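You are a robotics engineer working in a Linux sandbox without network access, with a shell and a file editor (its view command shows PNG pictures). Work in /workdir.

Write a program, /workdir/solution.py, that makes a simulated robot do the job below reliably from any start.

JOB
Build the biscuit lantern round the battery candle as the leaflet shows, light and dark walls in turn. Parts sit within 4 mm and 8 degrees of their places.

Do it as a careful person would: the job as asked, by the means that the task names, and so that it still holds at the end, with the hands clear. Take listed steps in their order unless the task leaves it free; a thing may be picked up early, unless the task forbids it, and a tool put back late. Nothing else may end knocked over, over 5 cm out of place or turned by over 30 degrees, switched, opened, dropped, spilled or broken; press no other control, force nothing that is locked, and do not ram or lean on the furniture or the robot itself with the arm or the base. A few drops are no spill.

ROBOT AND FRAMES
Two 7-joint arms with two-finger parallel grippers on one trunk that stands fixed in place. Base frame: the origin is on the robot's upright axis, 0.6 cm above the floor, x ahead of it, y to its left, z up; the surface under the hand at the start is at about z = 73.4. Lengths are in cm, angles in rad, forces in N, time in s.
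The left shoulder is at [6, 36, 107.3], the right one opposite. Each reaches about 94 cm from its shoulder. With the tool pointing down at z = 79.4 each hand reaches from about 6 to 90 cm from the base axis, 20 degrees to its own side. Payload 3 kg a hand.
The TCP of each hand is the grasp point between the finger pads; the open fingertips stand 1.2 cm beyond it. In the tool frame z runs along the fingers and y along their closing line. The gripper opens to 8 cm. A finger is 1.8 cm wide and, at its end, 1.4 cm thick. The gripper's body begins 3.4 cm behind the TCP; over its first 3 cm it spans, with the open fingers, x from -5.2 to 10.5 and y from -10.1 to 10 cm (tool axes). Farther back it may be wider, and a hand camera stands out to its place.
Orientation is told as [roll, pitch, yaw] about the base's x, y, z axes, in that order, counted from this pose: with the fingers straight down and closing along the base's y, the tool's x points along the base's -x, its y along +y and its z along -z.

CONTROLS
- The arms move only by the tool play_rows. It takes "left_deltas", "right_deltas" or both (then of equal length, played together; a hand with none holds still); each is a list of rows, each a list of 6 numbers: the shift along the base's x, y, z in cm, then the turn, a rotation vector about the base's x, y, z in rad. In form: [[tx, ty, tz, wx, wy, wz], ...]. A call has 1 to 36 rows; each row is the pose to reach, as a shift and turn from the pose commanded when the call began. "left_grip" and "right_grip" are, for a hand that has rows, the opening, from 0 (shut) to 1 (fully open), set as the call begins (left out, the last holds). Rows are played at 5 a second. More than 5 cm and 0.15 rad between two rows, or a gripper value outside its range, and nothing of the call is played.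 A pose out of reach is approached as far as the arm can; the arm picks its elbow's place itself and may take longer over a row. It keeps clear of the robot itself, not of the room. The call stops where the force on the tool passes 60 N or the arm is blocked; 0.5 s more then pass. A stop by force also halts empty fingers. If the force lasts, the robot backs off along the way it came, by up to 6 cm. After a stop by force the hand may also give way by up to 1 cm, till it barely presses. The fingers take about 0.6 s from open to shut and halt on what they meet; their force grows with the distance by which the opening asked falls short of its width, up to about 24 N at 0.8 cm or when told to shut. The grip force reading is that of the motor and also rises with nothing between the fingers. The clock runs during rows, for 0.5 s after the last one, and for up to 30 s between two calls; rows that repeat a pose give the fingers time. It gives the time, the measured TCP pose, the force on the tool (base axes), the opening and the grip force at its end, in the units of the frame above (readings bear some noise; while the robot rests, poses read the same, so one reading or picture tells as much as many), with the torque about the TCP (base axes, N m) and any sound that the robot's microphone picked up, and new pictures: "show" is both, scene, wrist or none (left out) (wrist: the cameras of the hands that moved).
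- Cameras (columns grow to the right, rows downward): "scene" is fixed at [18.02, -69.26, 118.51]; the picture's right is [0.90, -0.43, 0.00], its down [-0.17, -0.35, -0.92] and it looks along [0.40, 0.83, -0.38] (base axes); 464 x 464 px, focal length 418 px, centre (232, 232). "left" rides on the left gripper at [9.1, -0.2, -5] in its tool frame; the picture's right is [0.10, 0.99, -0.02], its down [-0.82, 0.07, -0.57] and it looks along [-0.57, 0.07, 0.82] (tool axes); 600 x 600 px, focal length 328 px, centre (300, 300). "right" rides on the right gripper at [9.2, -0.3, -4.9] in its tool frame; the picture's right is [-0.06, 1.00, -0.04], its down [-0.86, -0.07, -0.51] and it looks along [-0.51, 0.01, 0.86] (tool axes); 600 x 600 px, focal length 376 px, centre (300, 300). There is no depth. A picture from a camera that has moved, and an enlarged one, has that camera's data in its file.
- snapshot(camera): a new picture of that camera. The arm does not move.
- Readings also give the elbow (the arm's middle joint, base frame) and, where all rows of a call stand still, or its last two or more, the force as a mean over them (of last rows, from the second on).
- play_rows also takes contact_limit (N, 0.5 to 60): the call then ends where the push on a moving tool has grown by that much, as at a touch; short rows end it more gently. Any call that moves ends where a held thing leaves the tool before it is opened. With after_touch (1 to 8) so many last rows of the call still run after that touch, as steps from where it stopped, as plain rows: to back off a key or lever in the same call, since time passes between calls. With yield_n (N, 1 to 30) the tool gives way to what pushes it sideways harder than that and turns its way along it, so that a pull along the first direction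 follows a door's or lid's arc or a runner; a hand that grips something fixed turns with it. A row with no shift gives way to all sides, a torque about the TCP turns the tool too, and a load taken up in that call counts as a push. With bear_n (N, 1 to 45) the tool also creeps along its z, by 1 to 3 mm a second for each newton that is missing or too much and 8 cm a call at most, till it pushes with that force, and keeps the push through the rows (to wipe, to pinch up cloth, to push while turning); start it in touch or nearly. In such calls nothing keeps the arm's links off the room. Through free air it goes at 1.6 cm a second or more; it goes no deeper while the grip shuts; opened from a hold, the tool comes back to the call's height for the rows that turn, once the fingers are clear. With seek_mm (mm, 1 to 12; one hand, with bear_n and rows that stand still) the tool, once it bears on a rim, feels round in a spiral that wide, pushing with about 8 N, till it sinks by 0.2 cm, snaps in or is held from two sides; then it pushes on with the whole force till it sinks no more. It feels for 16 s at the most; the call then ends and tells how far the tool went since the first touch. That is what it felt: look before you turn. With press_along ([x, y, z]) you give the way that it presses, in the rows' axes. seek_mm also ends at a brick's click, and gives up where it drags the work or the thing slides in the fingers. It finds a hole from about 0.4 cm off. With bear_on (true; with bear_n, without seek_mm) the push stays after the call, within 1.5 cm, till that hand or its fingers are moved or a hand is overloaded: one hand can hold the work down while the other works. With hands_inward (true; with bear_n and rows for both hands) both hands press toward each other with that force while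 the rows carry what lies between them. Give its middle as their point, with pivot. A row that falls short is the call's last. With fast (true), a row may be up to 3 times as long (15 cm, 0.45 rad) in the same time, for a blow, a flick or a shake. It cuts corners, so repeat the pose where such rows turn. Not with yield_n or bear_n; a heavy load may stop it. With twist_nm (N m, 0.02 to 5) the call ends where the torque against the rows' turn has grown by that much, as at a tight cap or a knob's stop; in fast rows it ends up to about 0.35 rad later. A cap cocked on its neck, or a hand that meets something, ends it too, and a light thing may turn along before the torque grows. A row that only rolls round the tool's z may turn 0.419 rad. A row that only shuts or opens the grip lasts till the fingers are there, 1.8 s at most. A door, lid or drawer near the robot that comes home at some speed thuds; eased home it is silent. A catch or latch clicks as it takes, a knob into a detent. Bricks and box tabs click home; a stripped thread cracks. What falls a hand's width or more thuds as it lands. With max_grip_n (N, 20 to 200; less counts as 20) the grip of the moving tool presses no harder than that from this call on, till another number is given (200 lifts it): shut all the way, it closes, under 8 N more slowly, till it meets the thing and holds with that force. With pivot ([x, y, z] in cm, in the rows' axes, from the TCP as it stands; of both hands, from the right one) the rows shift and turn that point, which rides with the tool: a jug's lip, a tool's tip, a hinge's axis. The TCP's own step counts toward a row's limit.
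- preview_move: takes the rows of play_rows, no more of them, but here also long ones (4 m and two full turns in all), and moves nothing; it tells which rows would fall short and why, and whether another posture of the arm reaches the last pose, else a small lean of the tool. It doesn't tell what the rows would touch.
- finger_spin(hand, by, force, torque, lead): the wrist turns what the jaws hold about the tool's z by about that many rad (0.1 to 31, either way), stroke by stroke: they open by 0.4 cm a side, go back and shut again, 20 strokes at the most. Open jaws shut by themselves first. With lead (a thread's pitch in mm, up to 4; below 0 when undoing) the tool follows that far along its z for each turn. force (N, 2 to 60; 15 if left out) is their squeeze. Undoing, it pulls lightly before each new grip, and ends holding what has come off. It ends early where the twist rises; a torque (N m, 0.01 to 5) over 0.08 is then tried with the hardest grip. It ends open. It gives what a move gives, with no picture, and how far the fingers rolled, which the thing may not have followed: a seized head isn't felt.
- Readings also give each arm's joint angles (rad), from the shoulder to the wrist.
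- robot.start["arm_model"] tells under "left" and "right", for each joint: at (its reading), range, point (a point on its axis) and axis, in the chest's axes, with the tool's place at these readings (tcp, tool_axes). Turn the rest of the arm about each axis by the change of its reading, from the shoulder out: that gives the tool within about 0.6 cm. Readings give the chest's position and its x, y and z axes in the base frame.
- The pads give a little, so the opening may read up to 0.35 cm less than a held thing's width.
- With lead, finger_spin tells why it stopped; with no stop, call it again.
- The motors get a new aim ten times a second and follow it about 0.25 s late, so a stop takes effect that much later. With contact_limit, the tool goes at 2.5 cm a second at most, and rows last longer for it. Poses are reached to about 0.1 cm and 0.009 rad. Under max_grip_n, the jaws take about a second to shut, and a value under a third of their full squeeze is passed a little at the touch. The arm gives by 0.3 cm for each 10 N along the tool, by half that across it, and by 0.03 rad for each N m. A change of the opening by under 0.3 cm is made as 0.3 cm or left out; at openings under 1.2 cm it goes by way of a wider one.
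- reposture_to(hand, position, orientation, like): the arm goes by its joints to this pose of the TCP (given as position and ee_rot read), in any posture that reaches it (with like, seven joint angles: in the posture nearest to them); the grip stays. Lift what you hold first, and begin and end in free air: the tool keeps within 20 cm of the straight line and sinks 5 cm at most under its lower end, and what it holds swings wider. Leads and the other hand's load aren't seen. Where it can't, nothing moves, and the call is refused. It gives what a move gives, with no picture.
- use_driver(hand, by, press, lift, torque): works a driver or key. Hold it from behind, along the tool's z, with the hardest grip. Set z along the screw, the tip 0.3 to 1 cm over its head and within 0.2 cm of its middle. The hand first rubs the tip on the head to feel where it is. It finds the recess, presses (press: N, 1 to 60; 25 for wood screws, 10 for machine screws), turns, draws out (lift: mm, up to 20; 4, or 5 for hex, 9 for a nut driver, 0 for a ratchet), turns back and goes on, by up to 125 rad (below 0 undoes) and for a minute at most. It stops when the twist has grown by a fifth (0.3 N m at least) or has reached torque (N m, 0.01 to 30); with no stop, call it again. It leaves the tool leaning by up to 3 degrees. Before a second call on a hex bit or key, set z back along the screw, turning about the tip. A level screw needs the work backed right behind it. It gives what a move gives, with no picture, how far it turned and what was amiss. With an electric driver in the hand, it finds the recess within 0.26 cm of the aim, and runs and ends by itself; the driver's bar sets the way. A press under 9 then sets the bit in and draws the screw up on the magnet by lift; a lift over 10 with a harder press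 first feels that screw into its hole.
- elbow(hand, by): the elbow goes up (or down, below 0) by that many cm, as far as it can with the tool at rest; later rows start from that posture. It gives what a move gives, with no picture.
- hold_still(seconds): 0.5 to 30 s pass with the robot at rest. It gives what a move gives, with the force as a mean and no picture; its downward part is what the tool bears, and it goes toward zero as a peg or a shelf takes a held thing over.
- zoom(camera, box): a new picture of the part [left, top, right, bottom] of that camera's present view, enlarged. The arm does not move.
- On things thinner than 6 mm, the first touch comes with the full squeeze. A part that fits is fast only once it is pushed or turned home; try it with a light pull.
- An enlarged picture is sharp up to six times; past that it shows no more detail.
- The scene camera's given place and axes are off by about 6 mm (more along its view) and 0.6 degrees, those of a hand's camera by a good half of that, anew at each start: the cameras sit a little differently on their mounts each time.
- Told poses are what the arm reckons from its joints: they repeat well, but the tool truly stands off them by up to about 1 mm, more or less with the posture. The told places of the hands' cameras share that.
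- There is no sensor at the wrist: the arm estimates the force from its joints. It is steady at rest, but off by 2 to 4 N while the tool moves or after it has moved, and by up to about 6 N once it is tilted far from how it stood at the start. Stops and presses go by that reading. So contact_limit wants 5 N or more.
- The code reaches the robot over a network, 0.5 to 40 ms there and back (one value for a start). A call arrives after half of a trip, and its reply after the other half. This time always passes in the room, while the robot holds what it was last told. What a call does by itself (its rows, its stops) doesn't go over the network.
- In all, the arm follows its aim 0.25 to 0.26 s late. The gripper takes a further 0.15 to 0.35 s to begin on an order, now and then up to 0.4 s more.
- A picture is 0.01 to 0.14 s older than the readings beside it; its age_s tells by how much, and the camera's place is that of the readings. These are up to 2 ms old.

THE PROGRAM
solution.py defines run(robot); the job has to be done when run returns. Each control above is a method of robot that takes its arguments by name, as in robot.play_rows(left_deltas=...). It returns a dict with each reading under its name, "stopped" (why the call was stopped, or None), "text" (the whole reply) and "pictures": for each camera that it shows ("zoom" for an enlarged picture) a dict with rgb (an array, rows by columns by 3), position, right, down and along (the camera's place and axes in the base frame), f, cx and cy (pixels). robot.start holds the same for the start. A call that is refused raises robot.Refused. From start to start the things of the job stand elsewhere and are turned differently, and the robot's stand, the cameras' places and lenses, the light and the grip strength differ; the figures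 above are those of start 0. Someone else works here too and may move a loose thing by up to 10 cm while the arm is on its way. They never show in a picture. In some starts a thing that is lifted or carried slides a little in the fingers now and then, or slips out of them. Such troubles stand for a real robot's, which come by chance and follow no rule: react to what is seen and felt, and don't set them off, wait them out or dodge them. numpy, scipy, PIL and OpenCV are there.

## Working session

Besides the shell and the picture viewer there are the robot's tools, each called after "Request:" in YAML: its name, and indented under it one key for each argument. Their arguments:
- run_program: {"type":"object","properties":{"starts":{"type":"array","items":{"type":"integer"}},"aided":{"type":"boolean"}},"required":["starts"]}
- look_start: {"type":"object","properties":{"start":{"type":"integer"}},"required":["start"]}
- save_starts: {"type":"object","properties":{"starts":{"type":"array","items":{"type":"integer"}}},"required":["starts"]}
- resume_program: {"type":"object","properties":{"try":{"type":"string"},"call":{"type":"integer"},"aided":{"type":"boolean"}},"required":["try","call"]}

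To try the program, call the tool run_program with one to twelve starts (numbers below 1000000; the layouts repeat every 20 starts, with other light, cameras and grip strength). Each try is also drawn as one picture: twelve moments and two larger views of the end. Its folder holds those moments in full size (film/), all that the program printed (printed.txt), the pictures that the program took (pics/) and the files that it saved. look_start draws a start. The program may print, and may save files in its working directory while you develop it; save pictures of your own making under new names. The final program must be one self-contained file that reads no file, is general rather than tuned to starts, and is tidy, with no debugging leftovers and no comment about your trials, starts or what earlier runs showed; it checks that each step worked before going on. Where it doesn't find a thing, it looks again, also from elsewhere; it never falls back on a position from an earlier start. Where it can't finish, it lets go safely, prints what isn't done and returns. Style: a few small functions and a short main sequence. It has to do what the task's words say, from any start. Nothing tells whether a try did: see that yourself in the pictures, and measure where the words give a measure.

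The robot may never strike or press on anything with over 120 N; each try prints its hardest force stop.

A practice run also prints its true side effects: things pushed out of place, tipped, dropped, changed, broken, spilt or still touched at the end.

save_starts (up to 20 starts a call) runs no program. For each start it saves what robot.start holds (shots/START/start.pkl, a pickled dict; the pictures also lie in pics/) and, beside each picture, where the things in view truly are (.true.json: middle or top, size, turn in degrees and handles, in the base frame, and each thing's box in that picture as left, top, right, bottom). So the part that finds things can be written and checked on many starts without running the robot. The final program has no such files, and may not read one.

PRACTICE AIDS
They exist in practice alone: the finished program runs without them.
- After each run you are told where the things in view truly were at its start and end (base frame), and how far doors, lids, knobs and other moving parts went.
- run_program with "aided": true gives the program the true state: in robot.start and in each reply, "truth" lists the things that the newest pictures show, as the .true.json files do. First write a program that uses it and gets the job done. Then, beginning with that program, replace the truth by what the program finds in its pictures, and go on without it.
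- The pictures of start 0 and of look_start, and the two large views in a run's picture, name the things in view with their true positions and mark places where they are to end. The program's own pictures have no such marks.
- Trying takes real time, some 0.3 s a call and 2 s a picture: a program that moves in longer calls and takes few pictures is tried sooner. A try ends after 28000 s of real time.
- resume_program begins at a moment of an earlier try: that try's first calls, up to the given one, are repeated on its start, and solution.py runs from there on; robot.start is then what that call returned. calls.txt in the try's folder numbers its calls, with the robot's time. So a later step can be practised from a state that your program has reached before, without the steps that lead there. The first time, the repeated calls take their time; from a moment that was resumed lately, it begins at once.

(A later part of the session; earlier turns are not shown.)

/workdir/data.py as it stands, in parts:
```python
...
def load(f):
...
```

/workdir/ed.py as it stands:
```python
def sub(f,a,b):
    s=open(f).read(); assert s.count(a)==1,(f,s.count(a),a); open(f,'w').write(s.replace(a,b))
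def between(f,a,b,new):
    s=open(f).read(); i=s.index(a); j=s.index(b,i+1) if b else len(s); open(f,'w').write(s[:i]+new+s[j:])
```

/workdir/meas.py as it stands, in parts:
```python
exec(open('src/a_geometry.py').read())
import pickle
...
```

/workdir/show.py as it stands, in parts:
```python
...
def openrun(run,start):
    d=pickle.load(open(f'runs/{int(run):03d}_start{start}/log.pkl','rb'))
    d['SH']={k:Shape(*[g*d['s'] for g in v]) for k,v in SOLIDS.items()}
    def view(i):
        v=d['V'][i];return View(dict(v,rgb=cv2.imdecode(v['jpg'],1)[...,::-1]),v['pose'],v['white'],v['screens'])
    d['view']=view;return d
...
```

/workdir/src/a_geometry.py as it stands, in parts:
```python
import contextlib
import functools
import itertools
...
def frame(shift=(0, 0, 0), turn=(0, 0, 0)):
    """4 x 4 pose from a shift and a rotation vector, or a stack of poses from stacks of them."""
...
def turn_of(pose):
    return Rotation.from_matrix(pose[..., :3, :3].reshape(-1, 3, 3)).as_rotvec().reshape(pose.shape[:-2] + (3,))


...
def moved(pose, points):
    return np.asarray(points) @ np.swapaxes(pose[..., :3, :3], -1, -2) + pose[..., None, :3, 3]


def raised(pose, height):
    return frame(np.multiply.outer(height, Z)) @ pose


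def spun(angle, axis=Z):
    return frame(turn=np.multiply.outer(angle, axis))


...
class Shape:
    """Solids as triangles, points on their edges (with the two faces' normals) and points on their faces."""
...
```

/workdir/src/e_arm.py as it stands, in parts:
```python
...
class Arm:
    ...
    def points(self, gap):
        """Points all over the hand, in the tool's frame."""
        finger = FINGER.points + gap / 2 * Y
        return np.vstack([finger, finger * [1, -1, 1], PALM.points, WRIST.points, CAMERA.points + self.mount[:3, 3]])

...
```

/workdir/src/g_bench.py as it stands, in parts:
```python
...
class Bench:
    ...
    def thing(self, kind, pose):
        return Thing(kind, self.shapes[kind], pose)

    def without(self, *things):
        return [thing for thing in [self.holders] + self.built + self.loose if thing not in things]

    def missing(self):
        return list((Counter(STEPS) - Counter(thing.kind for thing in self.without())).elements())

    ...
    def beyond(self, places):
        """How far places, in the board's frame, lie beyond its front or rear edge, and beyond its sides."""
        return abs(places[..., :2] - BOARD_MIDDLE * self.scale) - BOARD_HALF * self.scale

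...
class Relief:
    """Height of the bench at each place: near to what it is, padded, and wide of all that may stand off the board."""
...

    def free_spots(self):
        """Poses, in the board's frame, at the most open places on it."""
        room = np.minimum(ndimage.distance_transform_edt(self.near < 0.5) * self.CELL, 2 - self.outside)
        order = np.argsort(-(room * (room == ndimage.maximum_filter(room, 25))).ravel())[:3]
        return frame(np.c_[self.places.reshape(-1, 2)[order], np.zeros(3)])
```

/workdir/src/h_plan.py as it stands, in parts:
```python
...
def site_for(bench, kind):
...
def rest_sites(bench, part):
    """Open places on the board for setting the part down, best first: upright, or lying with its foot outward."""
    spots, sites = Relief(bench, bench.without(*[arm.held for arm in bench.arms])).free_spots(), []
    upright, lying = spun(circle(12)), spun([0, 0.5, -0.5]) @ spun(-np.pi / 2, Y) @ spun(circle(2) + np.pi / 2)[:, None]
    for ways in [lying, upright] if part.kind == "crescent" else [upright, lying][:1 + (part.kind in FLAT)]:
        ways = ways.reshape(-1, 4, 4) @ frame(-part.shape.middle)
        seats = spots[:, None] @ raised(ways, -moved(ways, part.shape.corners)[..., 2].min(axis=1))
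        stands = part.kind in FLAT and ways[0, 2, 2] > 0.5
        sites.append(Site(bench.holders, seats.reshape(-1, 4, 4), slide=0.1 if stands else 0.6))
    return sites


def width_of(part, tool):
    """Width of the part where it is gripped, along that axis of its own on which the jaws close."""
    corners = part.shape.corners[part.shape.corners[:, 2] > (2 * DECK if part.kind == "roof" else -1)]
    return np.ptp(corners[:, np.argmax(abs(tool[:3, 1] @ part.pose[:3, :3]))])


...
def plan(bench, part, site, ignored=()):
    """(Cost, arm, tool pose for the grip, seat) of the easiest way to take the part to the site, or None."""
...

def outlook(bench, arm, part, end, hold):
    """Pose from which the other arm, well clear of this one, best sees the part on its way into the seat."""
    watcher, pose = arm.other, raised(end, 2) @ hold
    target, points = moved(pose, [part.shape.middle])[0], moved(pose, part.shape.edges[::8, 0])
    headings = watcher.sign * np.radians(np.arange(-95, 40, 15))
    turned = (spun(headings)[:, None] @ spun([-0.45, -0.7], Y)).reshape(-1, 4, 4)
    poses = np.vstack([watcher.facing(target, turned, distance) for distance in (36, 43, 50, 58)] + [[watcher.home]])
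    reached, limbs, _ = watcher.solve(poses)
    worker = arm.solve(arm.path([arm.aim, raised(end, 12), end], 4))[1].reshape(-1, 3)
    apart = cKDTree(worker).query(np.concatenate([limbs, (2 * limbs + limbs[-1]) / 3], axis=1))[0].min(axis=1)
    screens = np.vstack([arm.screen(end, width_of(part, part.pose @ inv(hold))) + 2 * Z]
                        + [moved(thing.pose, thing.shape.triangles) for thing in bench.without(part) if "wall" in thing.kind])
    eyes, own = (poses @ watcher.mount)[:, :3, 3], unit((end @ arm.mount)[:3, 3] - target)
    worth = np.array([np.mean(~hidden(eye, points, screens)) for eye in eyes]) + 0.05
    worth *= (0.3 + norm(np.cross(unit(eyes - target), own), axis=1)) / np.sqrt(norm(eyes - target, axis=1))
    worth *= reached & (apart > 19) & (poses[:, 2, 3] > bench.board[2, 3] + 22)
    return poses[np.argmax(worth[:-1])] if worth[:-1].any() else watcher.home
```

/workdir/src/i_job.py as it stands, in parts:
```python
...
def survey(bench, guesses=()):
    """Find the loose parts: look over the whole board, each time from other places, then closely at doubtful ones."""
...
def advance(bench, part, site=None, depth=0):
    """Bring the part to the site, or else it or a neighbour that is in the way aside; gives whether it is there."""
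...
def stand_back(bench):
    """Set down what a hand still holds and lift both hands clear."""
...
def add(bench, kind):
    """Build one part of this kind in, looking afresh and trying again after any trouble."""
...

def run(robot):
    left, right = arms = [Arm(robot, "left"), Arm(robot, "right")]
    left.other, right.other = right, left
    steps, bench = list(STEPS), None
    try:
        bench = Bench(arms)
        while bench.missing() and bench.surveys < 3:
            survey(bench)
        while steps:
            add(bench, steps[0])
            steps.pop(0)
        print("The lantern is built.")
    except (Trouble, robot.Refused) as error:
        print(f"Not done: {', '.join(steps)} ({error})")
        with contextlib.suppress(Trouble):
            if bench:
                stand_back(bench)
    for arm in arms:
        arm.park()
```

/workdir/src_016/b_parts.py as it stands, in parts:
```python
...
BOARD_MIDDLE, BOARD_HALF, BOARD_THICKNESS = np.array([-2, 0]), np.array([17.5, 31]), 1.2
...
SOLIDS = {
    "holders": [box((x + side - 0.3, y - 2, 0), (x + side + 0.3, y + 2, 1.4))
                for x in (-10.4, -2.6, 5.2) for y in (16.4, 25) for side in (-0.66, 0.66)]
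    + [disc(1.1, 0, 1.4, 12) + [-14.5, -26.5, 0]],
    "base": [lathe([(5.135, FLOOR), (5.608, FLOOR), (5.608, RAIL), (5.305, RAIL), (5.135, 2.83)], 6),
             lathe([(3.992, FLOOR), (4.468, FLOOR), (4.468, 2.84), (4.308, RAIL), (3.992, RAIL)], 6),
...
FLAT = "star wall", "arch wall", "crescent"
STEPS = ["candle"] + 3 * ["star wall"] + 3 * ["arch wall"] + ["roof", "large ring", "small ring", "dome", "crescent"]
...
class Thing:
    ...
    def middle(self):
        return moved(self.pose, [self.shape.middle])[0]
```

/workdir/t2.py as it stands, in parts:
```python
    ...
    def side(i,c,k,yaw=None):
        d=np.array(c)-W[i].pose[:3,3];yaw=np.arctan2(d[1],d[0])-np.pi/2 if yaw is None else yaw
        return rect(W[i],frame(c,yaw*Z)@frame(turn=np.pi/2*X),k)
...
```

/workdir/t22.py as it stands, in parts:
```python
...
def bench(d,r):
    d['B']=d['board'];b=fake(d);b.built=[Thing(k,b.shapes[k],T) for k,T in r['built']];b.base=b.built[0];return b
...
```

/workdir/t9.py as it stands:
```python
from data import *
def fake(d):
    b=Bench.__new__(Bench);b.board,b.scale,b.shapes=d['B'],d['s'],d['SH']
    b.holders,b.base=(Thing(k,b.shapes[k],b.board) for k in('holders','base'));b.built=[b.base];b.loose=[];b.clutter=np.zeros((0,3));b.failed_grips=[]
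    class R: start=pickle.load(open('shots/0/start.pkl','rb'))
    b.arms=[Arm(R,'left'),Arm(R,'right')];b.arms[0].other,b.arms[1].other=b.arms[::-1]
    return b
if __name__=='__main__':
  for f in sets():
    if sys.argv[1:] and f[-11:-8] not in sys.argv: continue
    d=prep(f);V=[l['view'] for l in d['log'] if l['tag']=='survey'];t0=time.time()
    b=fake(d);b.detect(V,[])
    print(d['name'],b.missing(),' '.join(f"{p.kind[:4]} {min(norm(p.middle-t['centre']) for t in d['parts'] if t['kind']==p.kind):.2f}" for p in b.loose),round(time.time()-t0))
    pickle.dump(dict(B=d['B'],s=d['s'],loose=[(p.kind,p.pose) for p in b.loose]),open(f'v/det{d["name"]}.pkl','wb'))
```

```bash
cd /workdir && cat > t23.py <<'E'
from show import *
lay={}
for f in sorted(glob.glob('v/det1*.pkl')): lay[int(f[-7:-4])%20]=pickle.load(open(f,'rb'))
for run,s,i in (16,202,0),(16,209,112):
    d=openrun(run,s);L=d['R'][0]['others'][2:]+[x for x in d['R'][i]['others'] if i and x[0]=='dome']
    lay[s%20]=dict(B=d['board'],s=d['s'],loose=L);pickle.dump(lay[s%20],open(f'v/det{100+s%20}.pkl','wb'))
for n,d in sorted(lay.items()):
    SH={k:Shape(*[g*d['s'] for g in v],spacing=2) for k,v in SOLIDS.items()}
    P={k:(moved(inv(d['B'])@T,[SH[k].middle])[0]/d['s'],moved(T,[SH[k].middle])[0]) for k,T in d['loose']}
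    print(n,d['B'][:2,3].round(0),round(np.degrees(turn_of(d['B'])[2])),round(d['s'],2),' '.join(f"{k[:2]}({P[k][0][0]:.0f},{P[k][0][1]:.0f})" for k in ['candle','roof','large ring','small ring','dome','crescent']),
      'W',' '.join(f"({p[0]:.0f},{p[1]:.0f})" for p in sorted([tuple((inv(d['B'])@T)[:2,3]/d['s']) for k,T in d['loose'] if 'wall' in k])))
E
python3 t23.py
```

```text
0 [64.  7.] -3 1.0 ca(-12,-16) ro(7,-23) la(-17,1) sm(-20,-28) do(13,-6) cr(-17,-26) W (-13,15) (-11,25) (-4,14) (-4,26) (4,27) (5,16)
1 [69. 19.] 4 0.99 ca(10,-11) ro(10,-23) la(-5,-17) sm(-17,-9) do(-18,-2) cr(-16,-28) W (-12,23) (-8,14) (-4,18) (-1,25) (3,25) (6,16)
2 [63. -1.] -4 1.0 ca(-12,-0) ro(6,-23) la(-11,-19) sm(-18,-12) do(-19,19) cr(-14,-28) W (-12,15) (-11,25) (-3,25) (-2,16) (3,26) (3,18)
3 [58. 16.] 6 0.99 ca(-18,22) ro(9,-25) la(13,0) sm(-19,-12) do(-15,-12) cr(-14,-24) W (-13,26) (-12,19) (-5,16) (-3,25) (3,17) (7,24)
4 [65.  0.] -5 0.93 ca(-7,14) ro(9,-22) la(-14,-34) sm(-18,-20) do(-17,11) cr(-14,-23) W (-13,15) (-13,26) (-5,24) (-2,16) (3,16) (6,25)
5 [66.  0.] -3 0.96 ca(-21,-2) ro(6,-19) la(-9,-32) sm(-19,-14) do(-18,26) cr(-16,-28) W (-13,23) (-10,16) (-5,25) (-4,15) (6,16) (7,25)
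6 [69. -3.] 1 0.95 ca(14,-2) ro(8,-28) la(16,-13) sm(-20,-23) do(3,-15) cr(-17,-27) W (-13,16) (-12,24) (-4,14) (-3,25) (3,25) (5,16)
7 [59. 14.] 6 0.93 ca(-7,-27) ro(9,-28) la(-20,-14) sm(13,-10) do(-11,10) cr(-18,-28) W (-13,18) (-10,25) (-2,18) (-1,24) (3,15) (3,24)
8 [74. 16.] 1 0.97 ca(12,10) ro(2,-20) la(-19,14) sm(-11,-26) do(-15,24) cr(-15,-24) W (-13,18) (-9,25) (-4,14) (-1,25) (3,18) (6,25)
9 [65.  2.] -6 0.94 ca(14,9) ro(8,-24) la(-17,7) sm(-19,-15) do(16,0) cr(-16,-28) W (-13,27) (-11,16) (-5,17) (-4,27) (3,26) (4,16)
10 [74.  2.] -1 0.93 ca(-15,21) ro(11,-25) la(-7,-20) sm(-9,-30) do(-21,-13) cr(-14,-25) W (-12,24) (-10,16) (-5,27) (-2,16) (6,16) (6,25)
11 [69. -2.] -5 0.93 ca(-12,-4) ro(7,-30) la(-21,-4) sm(-14,2) do(9,24) cr(-13,-26) W (-13,25) (-8,14) (-5,18) (-3,25) (4,16) (6,25)
13 [72.  5.] 2 0.99 ca(-18,16) ro(8,-19) la(-13,-15) sm(-20,-23) do(-21,-12) cr(-17,-27) W (-12,27) (-11,16) (-4,18) (-1,23) (6,16) (7,24)
14 [69. 15.] 7 0.92 ca(-22,7) ro(9,-24) la(-12,-13) sm(-15,-2) do(-21,-1) cr(-16,-28) W (-12,25) (-12,15) (-3,16) (-1,25) (3,24) (5,16)
15 [69. -3.] -2 0.98 ca(-6,23) ro(6,-17) la(-15,6) sm(-14,-11) do(-21,-19) cr(-15,-28) W (-13,18) (-11,25) (-4,14) (-1,24) (4,26) (5,16)
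16 [72. 12.] -2 0.95 ca(-3,-14) ro(7,-28) la(-13,-12) sm(-9,-21) do(-10,-32) cr(-18,-26) W (-13,24) (-8,14) (-5,26) (-1,15) (4,26) (5,16)
17 [76. -5.] -5 1.0 ca(-19,15) ro(8,-16) la(12,-6) sm(-3,-20) do(-5,12) cr(-13,-25) W (-11,16) (-9,24) (-5,26) (-3,16) (4,26) (7,14)
18 [70.  4.] 2 0.98 ca(-21,-16) ro(8,-21) la(-16,-6) sm(-21,-29) do(-15,-18) cr(-17,-26) W (-13,26) (-12,16) (-4,18) (-3,25) (3,25) (3,16)
```

```bash
cd /workdir && python3 - <<'E'
from ed import *
f='src/g_bench.py'
between(f,"    def free_spots",None,'''    def free_spots(self, radius):
        """Poses, in the board's frame, at the most open places on its front half."""
        room = np.minimum(ndimage.distance_transform_edt(self.near < 0.5) * self.CELL, 1 - self.outside)
        room = room * (self.places[..., 0] < 0)
        room = (room * (room == ndimage.maximum_filter(room, 25))).ravel()
        spots = []
        for index in np.argsort(-room)[:200]:
            place = np.r_[self.places.reshape(-1, 2)[index], 0]
            if room[index] >= min(room.max(), radius + 2) and all(norm(place - spot) > 4 for spot in spots):
                spots.append(place)
        return frame(spots[:4])
''')
f='src/h_plan.py'
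sub(f,"    spots, sites = Relief(bench, bench.without(*[arm.held for arm in bench.arms])).free_spots(), []\n","    relief, sites = Relief(bench, bench.without(*[arm.held for arm in bench.arms])), []\n    spots = relief.free_spots(part.shape.radius)\n")
sub(f,"def outlook(",'''def hemmed_in(bench, part):
    """Whether the part would be hard to take at its turn, with the lantern's walls and roof standing by then."""
    future, earlier = copy.copy(bench), STEPS[:STEPS.index(part.kind)]
    future.built, future.loose = [bench.base], [other for other in bench.loose if other.kind not in earlier]
    for kind in earlier:
        site = site_for(future, kind)
        future.built.append(bench.thing(kind, site.bearer.pose @ site.seats[0]))
    route = plan(future, part, site_for(future, part.kind), future.loose)
    return route is None or route[0] > 2.2


def outlook(''')
sub('src/a_geometry.py',"import functools","import copy\nimport functools")
f='src/i_job.py'
sub(f,"def run(robot):",'''def make_room(bench):
    """Set aside, while they can still be reached, the parts that the lantern would hem in."""
    for kind in STEPS[STEPS.index("roof"):-1]:
        for _ in range(3):
            try:
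                for part in [part for part in bench.loose if part.kind == kind and hemmed_in(bench, part)]:
                    advance(bench, part)
            except Trouble as error:
                print(f"Trouble: {error}")
                stand_back(bench)
                survey(bench)


def run(robot):''')
sub(f,"        while steps:\n","        make_room(bench)\n        while steps:\n")
E
cat > t11.py <<'E'
import data as D
from t9 import *
out=[]
ln=lambda T:int(round(np.degrees(np.arccos(min(1,-T[2,2])))))
def carry(b,part,site,r,views):
    c,arm,tool,seat=r;hold=inv(tool)@part.pose;end=site.bearer.pose@seat@inv(hold)
    arm.aim=raised(tool,10);o=outlook(b,arm,part,raised(end,site.depth),hold)
    s=f"{part.kind[:2]}:{arm.side[0]}{ln(tool)}/{ln(end)}"+('E' if part.kind in FLAT and width_of(part,tool)>2 else '')+('!W' if norm(o-arm.other.home)<1 else '')+(f'${c:.1f}' if c>2 else '')
    if not site.depth: s='ASIDE('+s+('L' if seat[2,2]<.5 else '')+')'
    if not site.depth or c>2 or '!' in s or ALL: out.append(s)
    part.pose=site.bearer.pose@seat
ALL=False
D.carry=carry;D.inspect=lambda *a:[];D.stand_back=lambda *a:None
class Stop(Exception): pass
def stop(*a): raise Stop
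def dry(b,steps=STEPS,room=True):
    out.clear();D.print=lambda *a:out.append(str(a[0]).upper());D.survey=lambda *a:None
    if room: make_room(b)
    D.survey=stop
    try:
        for k in steps: add(b,k)
    except (Stop,Trouble): out.append('FAILED');return False
    return True
SH={}
def shapes(s):
    if s not in SH: SH[s]={k:Shape(*[g*s for g in v]) for k,v in SOLIDS.items()}
    return SH[s]
def settle(b,kind,xy,heading):
    e=b.beyond(np.array(xy));i=e.argmax();T=frame([*xy,0])@spun(heading);r=b.shapes[kind].corners[:,0].max()
    if e[i]>r-.3: return raised(T,-1.2*b.scale)
    if e[i]>0:
        n=np.eye(3)[i]*np.sign(xy[i]-BOARD_MIDDLE[i]);a=np.arcsin(min(.65,1.2/(r+e[i])));p=np.r_[xy,0]-e[i]*n
        return frame(p,a*np.cross(Z,n))@frame(-p)@T
    return T
def clear(b,t,gap):
    P=moved(t.pose,t.shape.corners if 'wall' not in t.kind else t.shape.points[::5])[:,:2]
    return all(cKDTree(moved(o.pose,o.shape.points)[:,:2]).query(P)[0].min()>(gap if o.kind!='holders' else .1) for o in b.without())
def synth(seed):
    g=np.random.default_rng(seed);s=g.choice([.925,.96,1.]);U=g.uniform
    b=fake(dict(B=frame([U(58,77),U(-6,20),U(73.7,75.7)],U(-.13,.13)*Z),s=s,SH=shapes(s)))
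    def put(kind,f,gap):
        while True:
            t=b.thing(kind,b.board@f())
            if clear(b,t,gap) and t.middle[0]<89: return b.loose.append(t)
    for i,(x,y) in enumerate([(x,y) for x in(-10.4,-2.6,5.2) for y in(16.4,25)]):
        put(g.permutation(b.missing()[1:7-i])[0] if 0 else str(g.choice([k for k in b.missing() if 'wall' in k])),lambda:frame([s*x+U(-2.7,2.7),s*y+U(-2.3,2.3),0])@spun(np.pi/2+U(-.35,.35)),1)
    put('roof',lambda:frame([s*7+U(-5,4),-23*s+U(-7,7),0])@spun(U(0,6)),.8)
    put('crescent',lambda:frame([-15*s+U(-3,3),-26*s+U(-3,3),0])@spun(U(0,6)),.8)
    for k in 'candle','large ring','small ring','dome': put(k,lambda:settle(b,k,[s*U(-21.5,16.5),s*U(-33,28)],U(0,6)),.8)
    return b
def where(b): return ' '.join(f"{p.kind[:2]}({q[0]:.0f},{q[1]:.0f})" for p in b.loose if 'wall' not in p.kind for q in moved(inv(b.board),[p.middle]))
if __name__=='__main__':
  for n in range(int(sys.argv[1]),int(sys.argv[2])):
    if 100<=n<120:
        if not glob.glob(f'v/det{n}.pkl'): continue
        d=pickle.load(open(f'v/det{n}.pkl','rb'));d['SH']=shapes(d['s']);b=fake(d);b.loose=[b.thing(k,T) for k,T in d['loose']]
    else: b=synth(n)
    w=where(b);ok=dry(b)
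    if out: print(n,*out,'' if ok else f'{b.board[:2,3].round()} {w}',flush=True)
E
(OMP_NUM_THREADS=1 python3 t11.py 100 170 > v/o1.txt 2>&1 & OMP_NUM_THREADS=1 python3 t11.py 170 240 > v/o2.txt 2>&1; wait); cat v/o1.txt v/o2.txt
```

```text
Still running in the background as job /tmp/bash_jobs.1000/5732707fbdee (pid 5152).
```

```bash
cd /workdir; cat /tmp/bash_jobs.1000/5732707fbdee/rc 2>/dev/null; cat v/o1.txt; echo ------; cat v/o2.txt; wc -l src/*.py
```

```text
100 sm:r24/0$2.1 
104 ASIDE(ar:l0/0) la:r1/0$2.2 
105 la:r13/10$2.3 
109 ASIDE(do:l16/55$3.1) 
115 ASIDE(ar:r0/0!W) 
116 ASIDE(do:r4/28$2.1) 
117 ASIDE(la:r26/28) ASIDE(st:l20/20E$3.0) ASIDE(ar:l0/0) 
118 sm:r17/10$2.1 
120 sm:r2/20$2.1 
121 ASIDE(do:r6/20$2.1) 
122 ca:r8/36$2.3 
123 ASIDE(do:r13/20$2.1) 
124 st:l0/0E$2.2 ASIDE(ar:l0/0E) 
125 sm:l10/45$2.1 
126 ASIDE(st:l10/10E$2.8) ASIDE(do:l20/20) ASIDE(ar:l10/10E$2.3) 
127 sm:r3/28$2.1 
128 ASIDE(la:r2/20) st:l0/0E$2.8 sm:r1/20$2.2 
129 ASIDE(do:l0/0) 
131 ASIDE(la:r17/0) st:l0/0E$2.1 ASIDE(ar:l0/0E$2.3) 
133 TROUBLE: THE CANDLE CANNOT BE GRIPPED WHERE IT IS FAILED [68.  3.] ro(10,-19) cr(-16,-22) ca(16,-4) la(4,-12) sm(-8,-9) do(-14,23)
134 ASIDE(sm:l27/55$3.1) 
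137 ca:l13/45$2.7 
140 ASIDE(do:r18/45$3.1) 
------
170 ASIDE(la:r3/20) ca:r45/45$3.0 ASIDE(ar:l0/0E$2.3) 
171 TROUBLE: THE CANDLE CANNOT BE GRIPPED WHERE IT IS FAILED [72.  8.] ro(2,-26) cr(-13,-25) ca(17,4) la(-17,-5) sm(-11,8) do(-10,-10)
172 ASIDE(sm:r6/28$2.1) ASIDE(do:l10/10) 
173 ASIDE(la:r37/55$3.5) 
174 ASIDE(do:l20/20) 
175 ASIDE(la:r5/10) ASIDE(ca:r17/55$2.3) 
177 do:r4/20$2.1 
179 ASIDE(sm:r20/20$2.3) ASIDE(do:r0/0) 
180 st:l0/0E$2.3 
181 ASIDE(sm:l10/10) 
182 ASIDE(ca:r19/55$2.4) st:l0/0E$2.3 sm:l20/20$2.1 
184 ASIDE(ca:r27/55$3.3) 
185 st:l0/0E$2.3 
187 ASIDE(ar:l0/0E) 
188 ASIDE(ar:l0/0E) 
189 st:l0/0E$2.4 
190 ASIDE(ar:l0/0E) 
191 st:l10/10E$2.3 
193 st:l0/0E$2.6 
194 TROUBLE: THE DOME CANNOT BE GRIPPED WHERE IT IS TROUBLE: THE DOME CANNOT BE GRIPPED WHERE IT IS TROUBLE: THE DOME CANNOT BE GRIPPED WHERE IT IS TROUBLE: THE DOME CANNOT BE GRIPPED WHERE IT IS FAILED [74.  1.] ro(4,-19) cr(-18,-26) ca(12,-7) la(13,-24) sm(-5,-30) do(12,0)
195 st:l0/0E$2.3 
196 ASIDE(ar:l0/0) 
197 ASIDE(sm:r3/28) 
198 ASIDE(sm:l28/28$2.1) st:r0/0E$2.3 ASIDE(ar:l0/0E) 
201 ASIDE(la:r20/20) 
203 do:r3/28$2.1 
204 ASIDE(ro:r0/0) ASIDE(do:r28/28) 
205 ca:r6/36$2.0 
207 TROUBLE: THE DOME CANNOT BE GRIPPED WHERE IT IS TROUBLE: THE DOME CANNOT BE GRIPPED WHERE IT IS TROUBLE: THE DOME CANNOT BE GRIPPED WHERE IT IS TROUBLE: THE DOME CANNOT BE GRIPPED WHERE IT IS FAILED [67. 17.] ro(4,-22) cr(-16,-25) ca(13,-11) la(14,13) sm(-10,5) do(15,-18)
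208 la:r20/20$2.0 
  130 src/a_geometry.py
   77 src/b_parts.py
  117 src/c_vision.py
   93 src/d_find.py
  215 src/e_arm.py
   81 src/f_setup.py
  143 src/g_bench.py
  128 src/h_plan.py
  248 src/i_job.py
 1232 total
```

```bash
cd /workdir; kill -- -$(cat /tmp/bash_jobs.1000/5732707fbdee/pid); cat src/a_geometry.py src/b_parts.py src/c_vision.py
```

```text
import contextlib
import copy
import functools
import itertools
from collections import Counter
from dataclasses import dataclass

import cv2
import numpy as np
from numpy.linalg import inv, norm
from scipy import ndimage, optimize
from scipy.spatial import cKDTree
from scipy.spatial.transform import Rotation

X, Y, Z = np.eye(3)
DOWN = np.diag([-1.0, 1, -1, 1])
TABLE = 73.4


class Trouble(Exception):
    """A step did not go as planned."""


# ---------------------------------------------------------------- geometry

def frame(shift=(0, 0, 0), turn=(0, 0, 0)):
    """4 x 4 pose from a shift and a rotation vector, or a stack of poses from stacks of them."""
    shift, turn = np.broadcast_arrays(np.asarray(shift, float), np.asarray(turn, float))
    pose = np.zeros(shift.shape[:-1] + (4, 4))
    pose[..., :3, :3] = Rotation.from_rotvec(turn.reshape(-1, 3).copy()).as_matrix().reshape(shift.shape + (3,))
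    pose[..., :3, 3], pose[..., 3, 3] = shift, 1
    return pose


def turn_of(pose):
    return Rotation.from_matrix(pose[..., :3, :3].reshape(-1, 3, 3)).as_rotvec().reshape(pose.shape[:-2] + (3,))


def twist_of(pose):
    return np.r_[pose[:3, 3], turn_of(pose)]


def moved(pose, points):
    return np.asarray(points) @ np.swapaxes(pose[..., :3, :3], -1, -2) + pose[..., None, :3, 3]


def raised(pose, height):
    return frame(np.multiply.outer(height, Z)) @ pose


def spun(angle, axis=Z):
    return frame(turn=np.multiply.outer(angle, axis))


def unit(vectors):
    return vectors / np.maximum(norm(vectors, axis=-1, keepdims=True), 1e-9)


def swing(a, b):
    """Shortest rotation vector that takes the direction a to b."""
    axis = np.cross(a, b)
    return unit(axis) * np.arctan2(norm(axis, axis=-1), np.sum(a * b, axis=-1))[..., None]


def circle(count):
    return np.arange(count) * 2 * np.pi / count


def lathe(profile, sides=32):
    """Vertex grid of a solid turned from an anticlockwise (radius, height) outline; a flat faces x."""
    radius, height = np.array(profile, float).T[:, :, None]
    angle = (np.arange(sides + 1) + 0.5) * 2 * np.pi / sides
    radius = radius / np.cos(np.pi / sides)
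    return np.stack([radius * np.cos(angle), radius * np.sin(angle), height + 0 * angle], axis=-1)


def box(low, high):
    low, high = np.array(low, float), np.array(high, float)
    return (lathe([(0, -1), (1, -1), (1, 1), (0, 1)], 4) + 1) / 2 * (high - low) + low


class Shape:
    """Solids as triangles, points on their edges (with the two faces' normals) and points on their faces."""

    def __init__(self, *grids, spacing=0.25):
        triangles, edges, skin = [], [], []
        for solid, grid in enumerate(grids):
            a, b = grid[:, :-1], grid[:, 1:]
            c, d = np.roll(b, -1, axis=0), np.roll(a, -1, axis=0)
            normals = unit(np.cross(c - a, d - b))
            for i, j in np.argwhere(norm(normals, axis=-1) > 0.5):
                p, q, r, s, normal = a[i, j], b[i, j], c[i, j], d[i, j], normals[i, j]
                triangles += [(p, q, r), (p, r, s)]
                for end, other in (q, normals[i - 1, j]), (s, normals[i, j - 1]):
                    edges += [(p + t * (end - p), unit(end - p), normal, other)
                              for t in self.steps(norm(end - p), spacing)]
                skin += [np.r_[(p + u * (q - p)) * (1 - v) + (s + u * (r - s)) * v, normal, solid]
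                         for v in self.steps(norm(s - p), spacing)
                         for u in self.steps(norm((q - p) * (1 - v) + (r - s) * v), spacing)]
        self.triangles, self.edges, self.skin = np.array(triangles), np.array(edges), np.array(skin)
        self.corners = np.unique(self.triangles.reshape(-1, 3).round(4), axis=0)
        self.points = np.vstack([self.corners, self.edges[:, 0], self.skin[:, :3]])
        self.middle = (self.corners.min(axis=0) + self.corners.max(axis=0)) / 2
        self.radius = norm(self.corners - self.middle, axis=1).max()

    @staticmethod
    def steps(length, spacing):
        count = int(np.ceil(length / spacing - 1e-6))
        return (np.arange(count) + 0.5) / max(count, 1)

    def outline(self, pose, eye, screens=()):
        """Edge points that show from eye, their directions, and the outward normal of those on the silhouette."""
        point, along, first, second = np.swapaxes(self.edges, 0, 1)
        sight = moved(inv(pose), [eye]) - point
        facing = np.sum(first * sight, axis=1) > 0, np.sum(second * sight, axis=1) > 0
        rim = facing[0] != facing[1]
        crease = (np.sum(first * second, axis=1) < 0.3) | (abs((first - second) @ pose[2, :3]) > 0.55)
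        keep = np.flatnonzero(rim | crease & facing[0])
        keep = keep[~hidden(eye, moved(pose, point[keep]), np.vstack([moved(pose, self.triangles), *screens]))]
        return point[keep], along[keep], (unit(first + second) * rim[:, None])[keep]


def hidden(eye, points, triangles):
    """Which points lie behind one of the triangles, seen from eye."""
    corners = triangles - eye
    sides = np.cross(np.roll(corners, -1, axis=1), np.roll(corners, -2, axis=1))
    volume = np.sum(sides[:, 0] * corners[:, 0], axis=1)
    real = abs(volume) > 1e-4
    u, v, w = np.swapaxes(sides[real] / volume[real, None, None], 0, 1) @ (points - eye).T
    return ((u >= 0) & (v >= 0) & (w >= 0) & (u + v + w > 1.002)).any(axis=0)


# ---------------------------------------------------------------- the kit (cm, at scale 1; z = 0 is a part's foot)

FLOOR, RAIL, SLOT, WALL_HEIGHT = 1.82, 3.0, 4.8, 8.77
BOARD_MIDDLE, BOARD_HALF, BOARD_THICKNESS = np.array([-2, 0]), np.array([17.5, 31]), 1.2
PLUG, DECK, TUBE, RING_HEIGHT = 0.8, 1.4, 6.6, 1.3


def disc(radius, low, high, sides=32):
    return lathe([(0, low), (radius, low), (radius, high), (0, high)], sides)


def ring(radius):
    return [lathe([(0.85, 0), (radius - 0.06, 0), (radius, 0.06), (radius, 1.24), (radius - 0.06, 1.3), (0.85, 1.3)])]


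def crescent():
    angle = np.linspace(-1, 1, 25)[:, None]
    outer = 1.98 * (np.sin(2.26 * angle) * X - np.cos(2.26 * angle) * Z) + 4.78 * Z
    inner = 1.54 * (np.sin(1.71 * angle) * X - np.cos(1.71 * angle) * Z) + 5.78 * Z
    return [np.array([outer + 0.34 * Y, outer - 0.34 * Y, inner - 0.34 * Y, inner + 0.34 * Y]), disc(0.28, 0, 2.8, 12)]


WALL = [box((-2.29, -0.3, 0), (2.29, 0.3, WALL_HEIGHT))]
SOLIDS = {
    "holders": [box((x + side - 0.3, y - 2, 0), (x + side + 0.3, y + 2, 1.4))
                for x in (-10.4, -2.6, 5.2) for y in (16.4, 25) for side in (-0.66, 0.66)]
    + [disc(1.1, 0, 1.4, 12) + [-14.5, -26.5, 0]],
    "base": [lathe([(5.135, FLOOR), (5.608, FLOOR), (5.608, RAIL), (5.305, RAIL), (5.135, 2.83)], 6),
             lathe([(3.992, FLOOR), (4.468, FLOOR), (4.468, 2.84), (4.308, RAIL), (3.992, RAIL)], 6),
             lathe([(1.915, FLOOR), (2.353, FLOOR), (2.353, 2.39), (2.04, 2.39), (1.915, 2.265)]),
             disc(6.39, 1.19, FLOOR, 6), disc(8, 0, 1.19, 48)],
    "candle": [lathe([(0, 0), (1.8, 0), (1.8, 1.74), (1.72, 1.82), (0, 1.82)]),
               lathe([(0, 1.82), (0.22, 1.82), (0.4, 2.4), (0.28, 2.95), (0.05, 3.5), (0, 3.5)], 12)],
    "star wall": WALL,
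    "arch wall": WALL,
    "roof": [disc(5.99, PLUG, DECK, 6), disc(4.3, 0, PLUG, 6),
             lathe([(0.35, DECK), (0.7, DECK), (0.7, 6.48), (0.58, TUBE), (0.43, TUBE), (0.35, 6.5)], 20)],
    "large ring": ring(2.8),
    "small ring": ring(2.1),
    "dome": [lathe([(0.83, 0), (1.66, 0), (1.77, 0.55), (1.73, 1.15), (1.48, 1.75), (1.1, 2.2), (0.83, 2.2)])],
    "crescent": crescent(),
}
# Colour of a face that looks up: log of green against white, of red against green, of green against blue.
TONES = {"base": (-0.1, 0.02, 0.02), "candle": (-0.15, 0.04, 0.04), "star wall": (-0.39, 0.24, 0.63),
         "arch wall": (-1.29, 0.39, 0.45), "roof": (-0.4, 0.22, 0.61), "large ring": (-1.3, 0.39, 0.41),
         "small ring": (-0.34, 0.22, 0.62), "dome": (-0.52, 0.31, -0.06), "crescent": (-0.3, 0.2, 1.12)}
# Grips: height on the part, how much higher the fingers may still take it, and the headings of the hand.
ROUND, FACES, EDGES = circle(24), circle(2), circle(2) + np.pi / 2
WALL_GRIPS, RING_GRIPS = [(7.8, 0.4, FACES), (7.5, 1.35, EDGES)], [(0.65, 1.3, ROUND)]
GRIPS = {"candle": [(1.9, 0.6, ROUND), (2.3, 0.2, ROUND), (0.9, 0.4, ROUND)], "star wall": WALL_GRIPS,
         "arch wall": WALL_GRIPS, "roof": [(4.6, 1.0, ROUND)], "large ring": RING_GRIPS, "small ring": RING_GRIPS,
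         "dome": [(0.75, 1.05, ROUND)], "crescent": [(4.1, 0.4, FACES), (4.78, 1.35, EDGES)]}
# Seats: the part that bears it, its offset there, the headings that count, how deep it goes in,
# and how far it may slide home by itself.
SEATS = {"candle": ("base", (FLOOR + 0.08) * Z, ROUND, 0.5, 0.1),
         "star wall": ("base", FLOOR * Z - SLOT * X, circle(3), RAIL - FLOOR, 0.1),
         "arch wall": ("base", FLOOR * Z + SLOT * X, circle(3), RAIL - FLOOR, 0.1),
         "roof": ("base", (FLOOR + WALL_HEIGHT - 0.68) * Z, circle(6), 0.68, 0.1),
         "large ring": ("roof", DECK * Z, ROUND, TUBE - DECK, 1.1),
         "small ring": ("roof", (DECK + RING_HEIGHT) * Z, ROUND, TUBE - DECK - RING_HEIGHT, 1.1),
         "dome": ("roof", (DECK + 2 * RING_HEIGHT) * Z, ROUND, TUBE - DECK - 2 * RING_HEIGHT, 1.1),
         "crescent": ("roof", (TUBE - 2.3) * Z, circle(1), 2.3, 0.6)}
FLAT = "star wall", "arch wall", "crescent"
STEPS = ["candle"] + 3 * ["star wall"] + 3 * ["arch wall"] + ["roof", "large ring", "small ring", "dome", "crescent"]


@dataclass(eq=False)
class Thing:
    kind: str
    shape: Shape
    pose: np.ndarray

    @property
    def middle(self):
        return moved(self.pose, [self.shape.middle])[0]


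# ---------------------------------------------------------------- seeing

class View:
    """One picture with its camera's pose and white, and the triangles of the hands that screen it."""

    def __init__(self, picture, pose, white, screens):
        self.rgb = np.asarray(picture["rgb"], np.float32)
        self.pose, self.f = pose, picture["f"]
        self.centre = np.array([picture["cx"], picture["cy"]]) - 0.5
        self.white, self.screens = white, screens

    def project(self, points):
        local = (points - self.pose[:3, 3]) @ self.pose[:3, :3]
        return local[..., :2] / np.maximum(local[..., 2:], 0.1) * self.f + self.centre

    def shows(self, pixels):
        return ((pixels > 2) & (pixels < len(self.rgb) - 3)).all(axis=-1)

    def colours(self, pixels):
        """Colours at these pixels, as shares of white."""
        grid = pixels.reshape(len(pixels), -1, 2).astype(np.float32)
        found = cv2.remap(self.rgb, grid, None, cv2.INTER_LINEAR, borderMode=cv2.BORDER_REPLICATE)
        return found.reshape(pixels.shape[:-1] + (3,)) / self.white.astype(np.float32)

    def edge_field(self, pixels, faint):
        """Strength (0 to 1) and doubled direction of the edges on this grid of pixels, as complex numbers."""
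        flat = np.sqrt(self.colours(pixels))
        vivid = 2 * flat - 1.4 * flat.mean(axis=2, keepdims=True)
        slope = (cv2.Sobel(vivid, -1, 0, 1) + 1j * cv2.Sobel(vivid, -1, 1, 0)) / 4
        return -np.sum(slope ** 2, axis=2) / (np.sum(abs(slope) ** 2, axis=2) + faint ** 2)


def edge_profiles(view, shape, pose, step, span, screens):
    """Contrast across each visible model edge, in steps (cm), and how a small motion of the part shifts that edge."""
    point, along, outward = shape.outline(pose, view.pose[:3, 3], view.screens + list(screens))
    keep = np.flatnonzero(view.shows(view.project(moved(pose, point))))
    if len(keep) < 8:
        return np.zeros((0, 2 * span + 1)), np.zeros((0, 6))
    keep = keep[::1 + len(keep) // 500]
    point, along = moved(pose, point[keep]), along[keep] @ pose[:3, :3].T
    pixel = view.project(point)
    scale = view.f / np.mean((point - view.pose[:3, 3]) @ view.pose[:3, 2])
    tangent = unit(view.project(point + 0.01 * along) - pixel)
    normal = tangent[:, ::-1] * [1, -1]
    motions = [X, Y, Z] + [np.cross(axis, point - pose[:3, 3]) for axis in (X, Y, Z)]
    shifts = [np.sum((view.project(point + 1e-3 * m) - pixel) * normal, axis=1) / scale / 1e-3 for m in motions]

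    def strip(offset):
        across = (np.arange(-span, span + 1) * step * scale + offset)[:, None, None] * normal[:, None, None]
        beside = np.linspace(-1, 1, 4)[:, None] * np.clip(0.08 * scale, 1, 4) * tangent[:, None, None]
        return view.colours(pixel[:, None, None] + across + beside).mean(axis=2)

    half = max(0.7 * step * scale, 1.2)
    change = np.sqrt(strip(half)) - np.sqrt(strip(-half))
    return norm(2 * change - 1.4 * change.mean(axis=2, keepdims=True), axis=2), np.array(shifts).T


def nudged(pose, twist):
    """The pose shifted, and turned about its own origin, in base axes."""
    return frame(pose[:3, 3] + twist[:3], twist[3:]) @ frame(-pose[:3, 3]) @ pose


def best_twist(support, shifts, start, spread):
    """Random search for the motion that puts most edges on their support; unit is the allowed give."""
    rng = np.random.default_rng(0)
    rows, span = np.arange(len(support)), support.shape[1] // 2
    best, cover = start, np.eye(6) * spread ** 2
    for count in 3000, 700, 700, 700:
        trials = np.vstack([best, rng.multivariate_normal(best, cover, count)])
        index = np.clip(np.rint((trials - start) @ shifts.T), -span, span).astype(int) + span
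        score = support[rows, index].mean(axis=1) - 0.002 * np.sum(trials ** 2, axis=1)
        elite = trials[np.argsort(-score)[:25]]
        best, cover = elite[0], np.cov(elite.T) * 0.7
    return best


def fit(shape, pose, views, give, screens=(), steps=(0.1, 0.05, 0.025, 0.012, 0.012)):
    """Pose that lays the model's edges on those in the pictures, and the share of edges that are met.

    give: six twists (columns, or their diagonal) by which the pose may well be off."""
    give, x, quality = np.diag(give) if np.ndim(give) == 1 else give, np.zeros(6), 0.0
    for stage, step in enumerate(steps):
        span = 24 if stage == 0 else 12
        found = [edge_profiles(view, shape, nudged(pose, give @ x), step, span, screens) for view in views]
        contrast, shifts = np.vstack([f[0] for f in found]), np.vstack([f[1] for f in found]) @ give / step
        if len(contrast) == 0:
            return pose, 0.0
        support = contrast ** 2 / (contrast ** 2 + 0.05 ** 2)
        if step > 0.02:
            spread = min(1.0, span / 3 / np.sqrt(np.mean(np.sum(shifts ** 2, axis=1))))
            x = best_twist(ndimage.gaussian_filter1d(support, 0.8, axis=1), shifts, x, spread)
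            continue
        offsets, rows = np.arange(-span, span + 1), np.arange(len(contrast))
        contrast = ndimage.gaussian_filter1d(contrast, 1, axis=1)
        peaks = (contrast == ndimage.maximum_filter1d(contrast, 3, axis=1)) * (abs(offsets) < span) * support
        index = np.argmax(peaks * np.exp(-(offsets / 7) ** 2), axis=1)
        wanted = offsets[index] + shifts @ x
        for _ in range(8):
            weight = peaks[rows, index] / (1 + ((wanted - shifts @ x) / 2.5) ** 2)
            x = np.linalg.solve(shifts.T * weight @ shifts + 40 * np.eye(6), shifts.T * weight @ wanted)
        quality = np.mean(peaks[rows, index] * (abs(wanted - shifts @ x) < 7))
    return nudged(pose, give @ x), quality


def upside_down(wall, scale, views):
    """Whether the line of white icing that marks a wall's foot shows at the top of its model."""
    band = np.mgrid[-1.8:1.8:37j, 0.3:1, 1.2:2:9j].reshape(3, -1).T
    band, white = band[abs(band[:, 0]) > 0.9], np.zeros(2)
    for view in views:
        sight = unit(moved(inv(wall.pose), [view.pose[:3, 3]])[0])
        foot = band * [1, np.sign(sight[1]), 1]
        ends = np.array([foot, WALL_HEIGHT * Z + foot * [1, 1, -1]]) * scale
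        blue = view.colours(view.project(moved(wall.pose, ends)))[..., 2]
        white += sight[1] ** 2 * np.ptp(np.percentile(blue, [30, 90], axis=1), axis=0)
    return white[1] > 1.3 * white[0]
```

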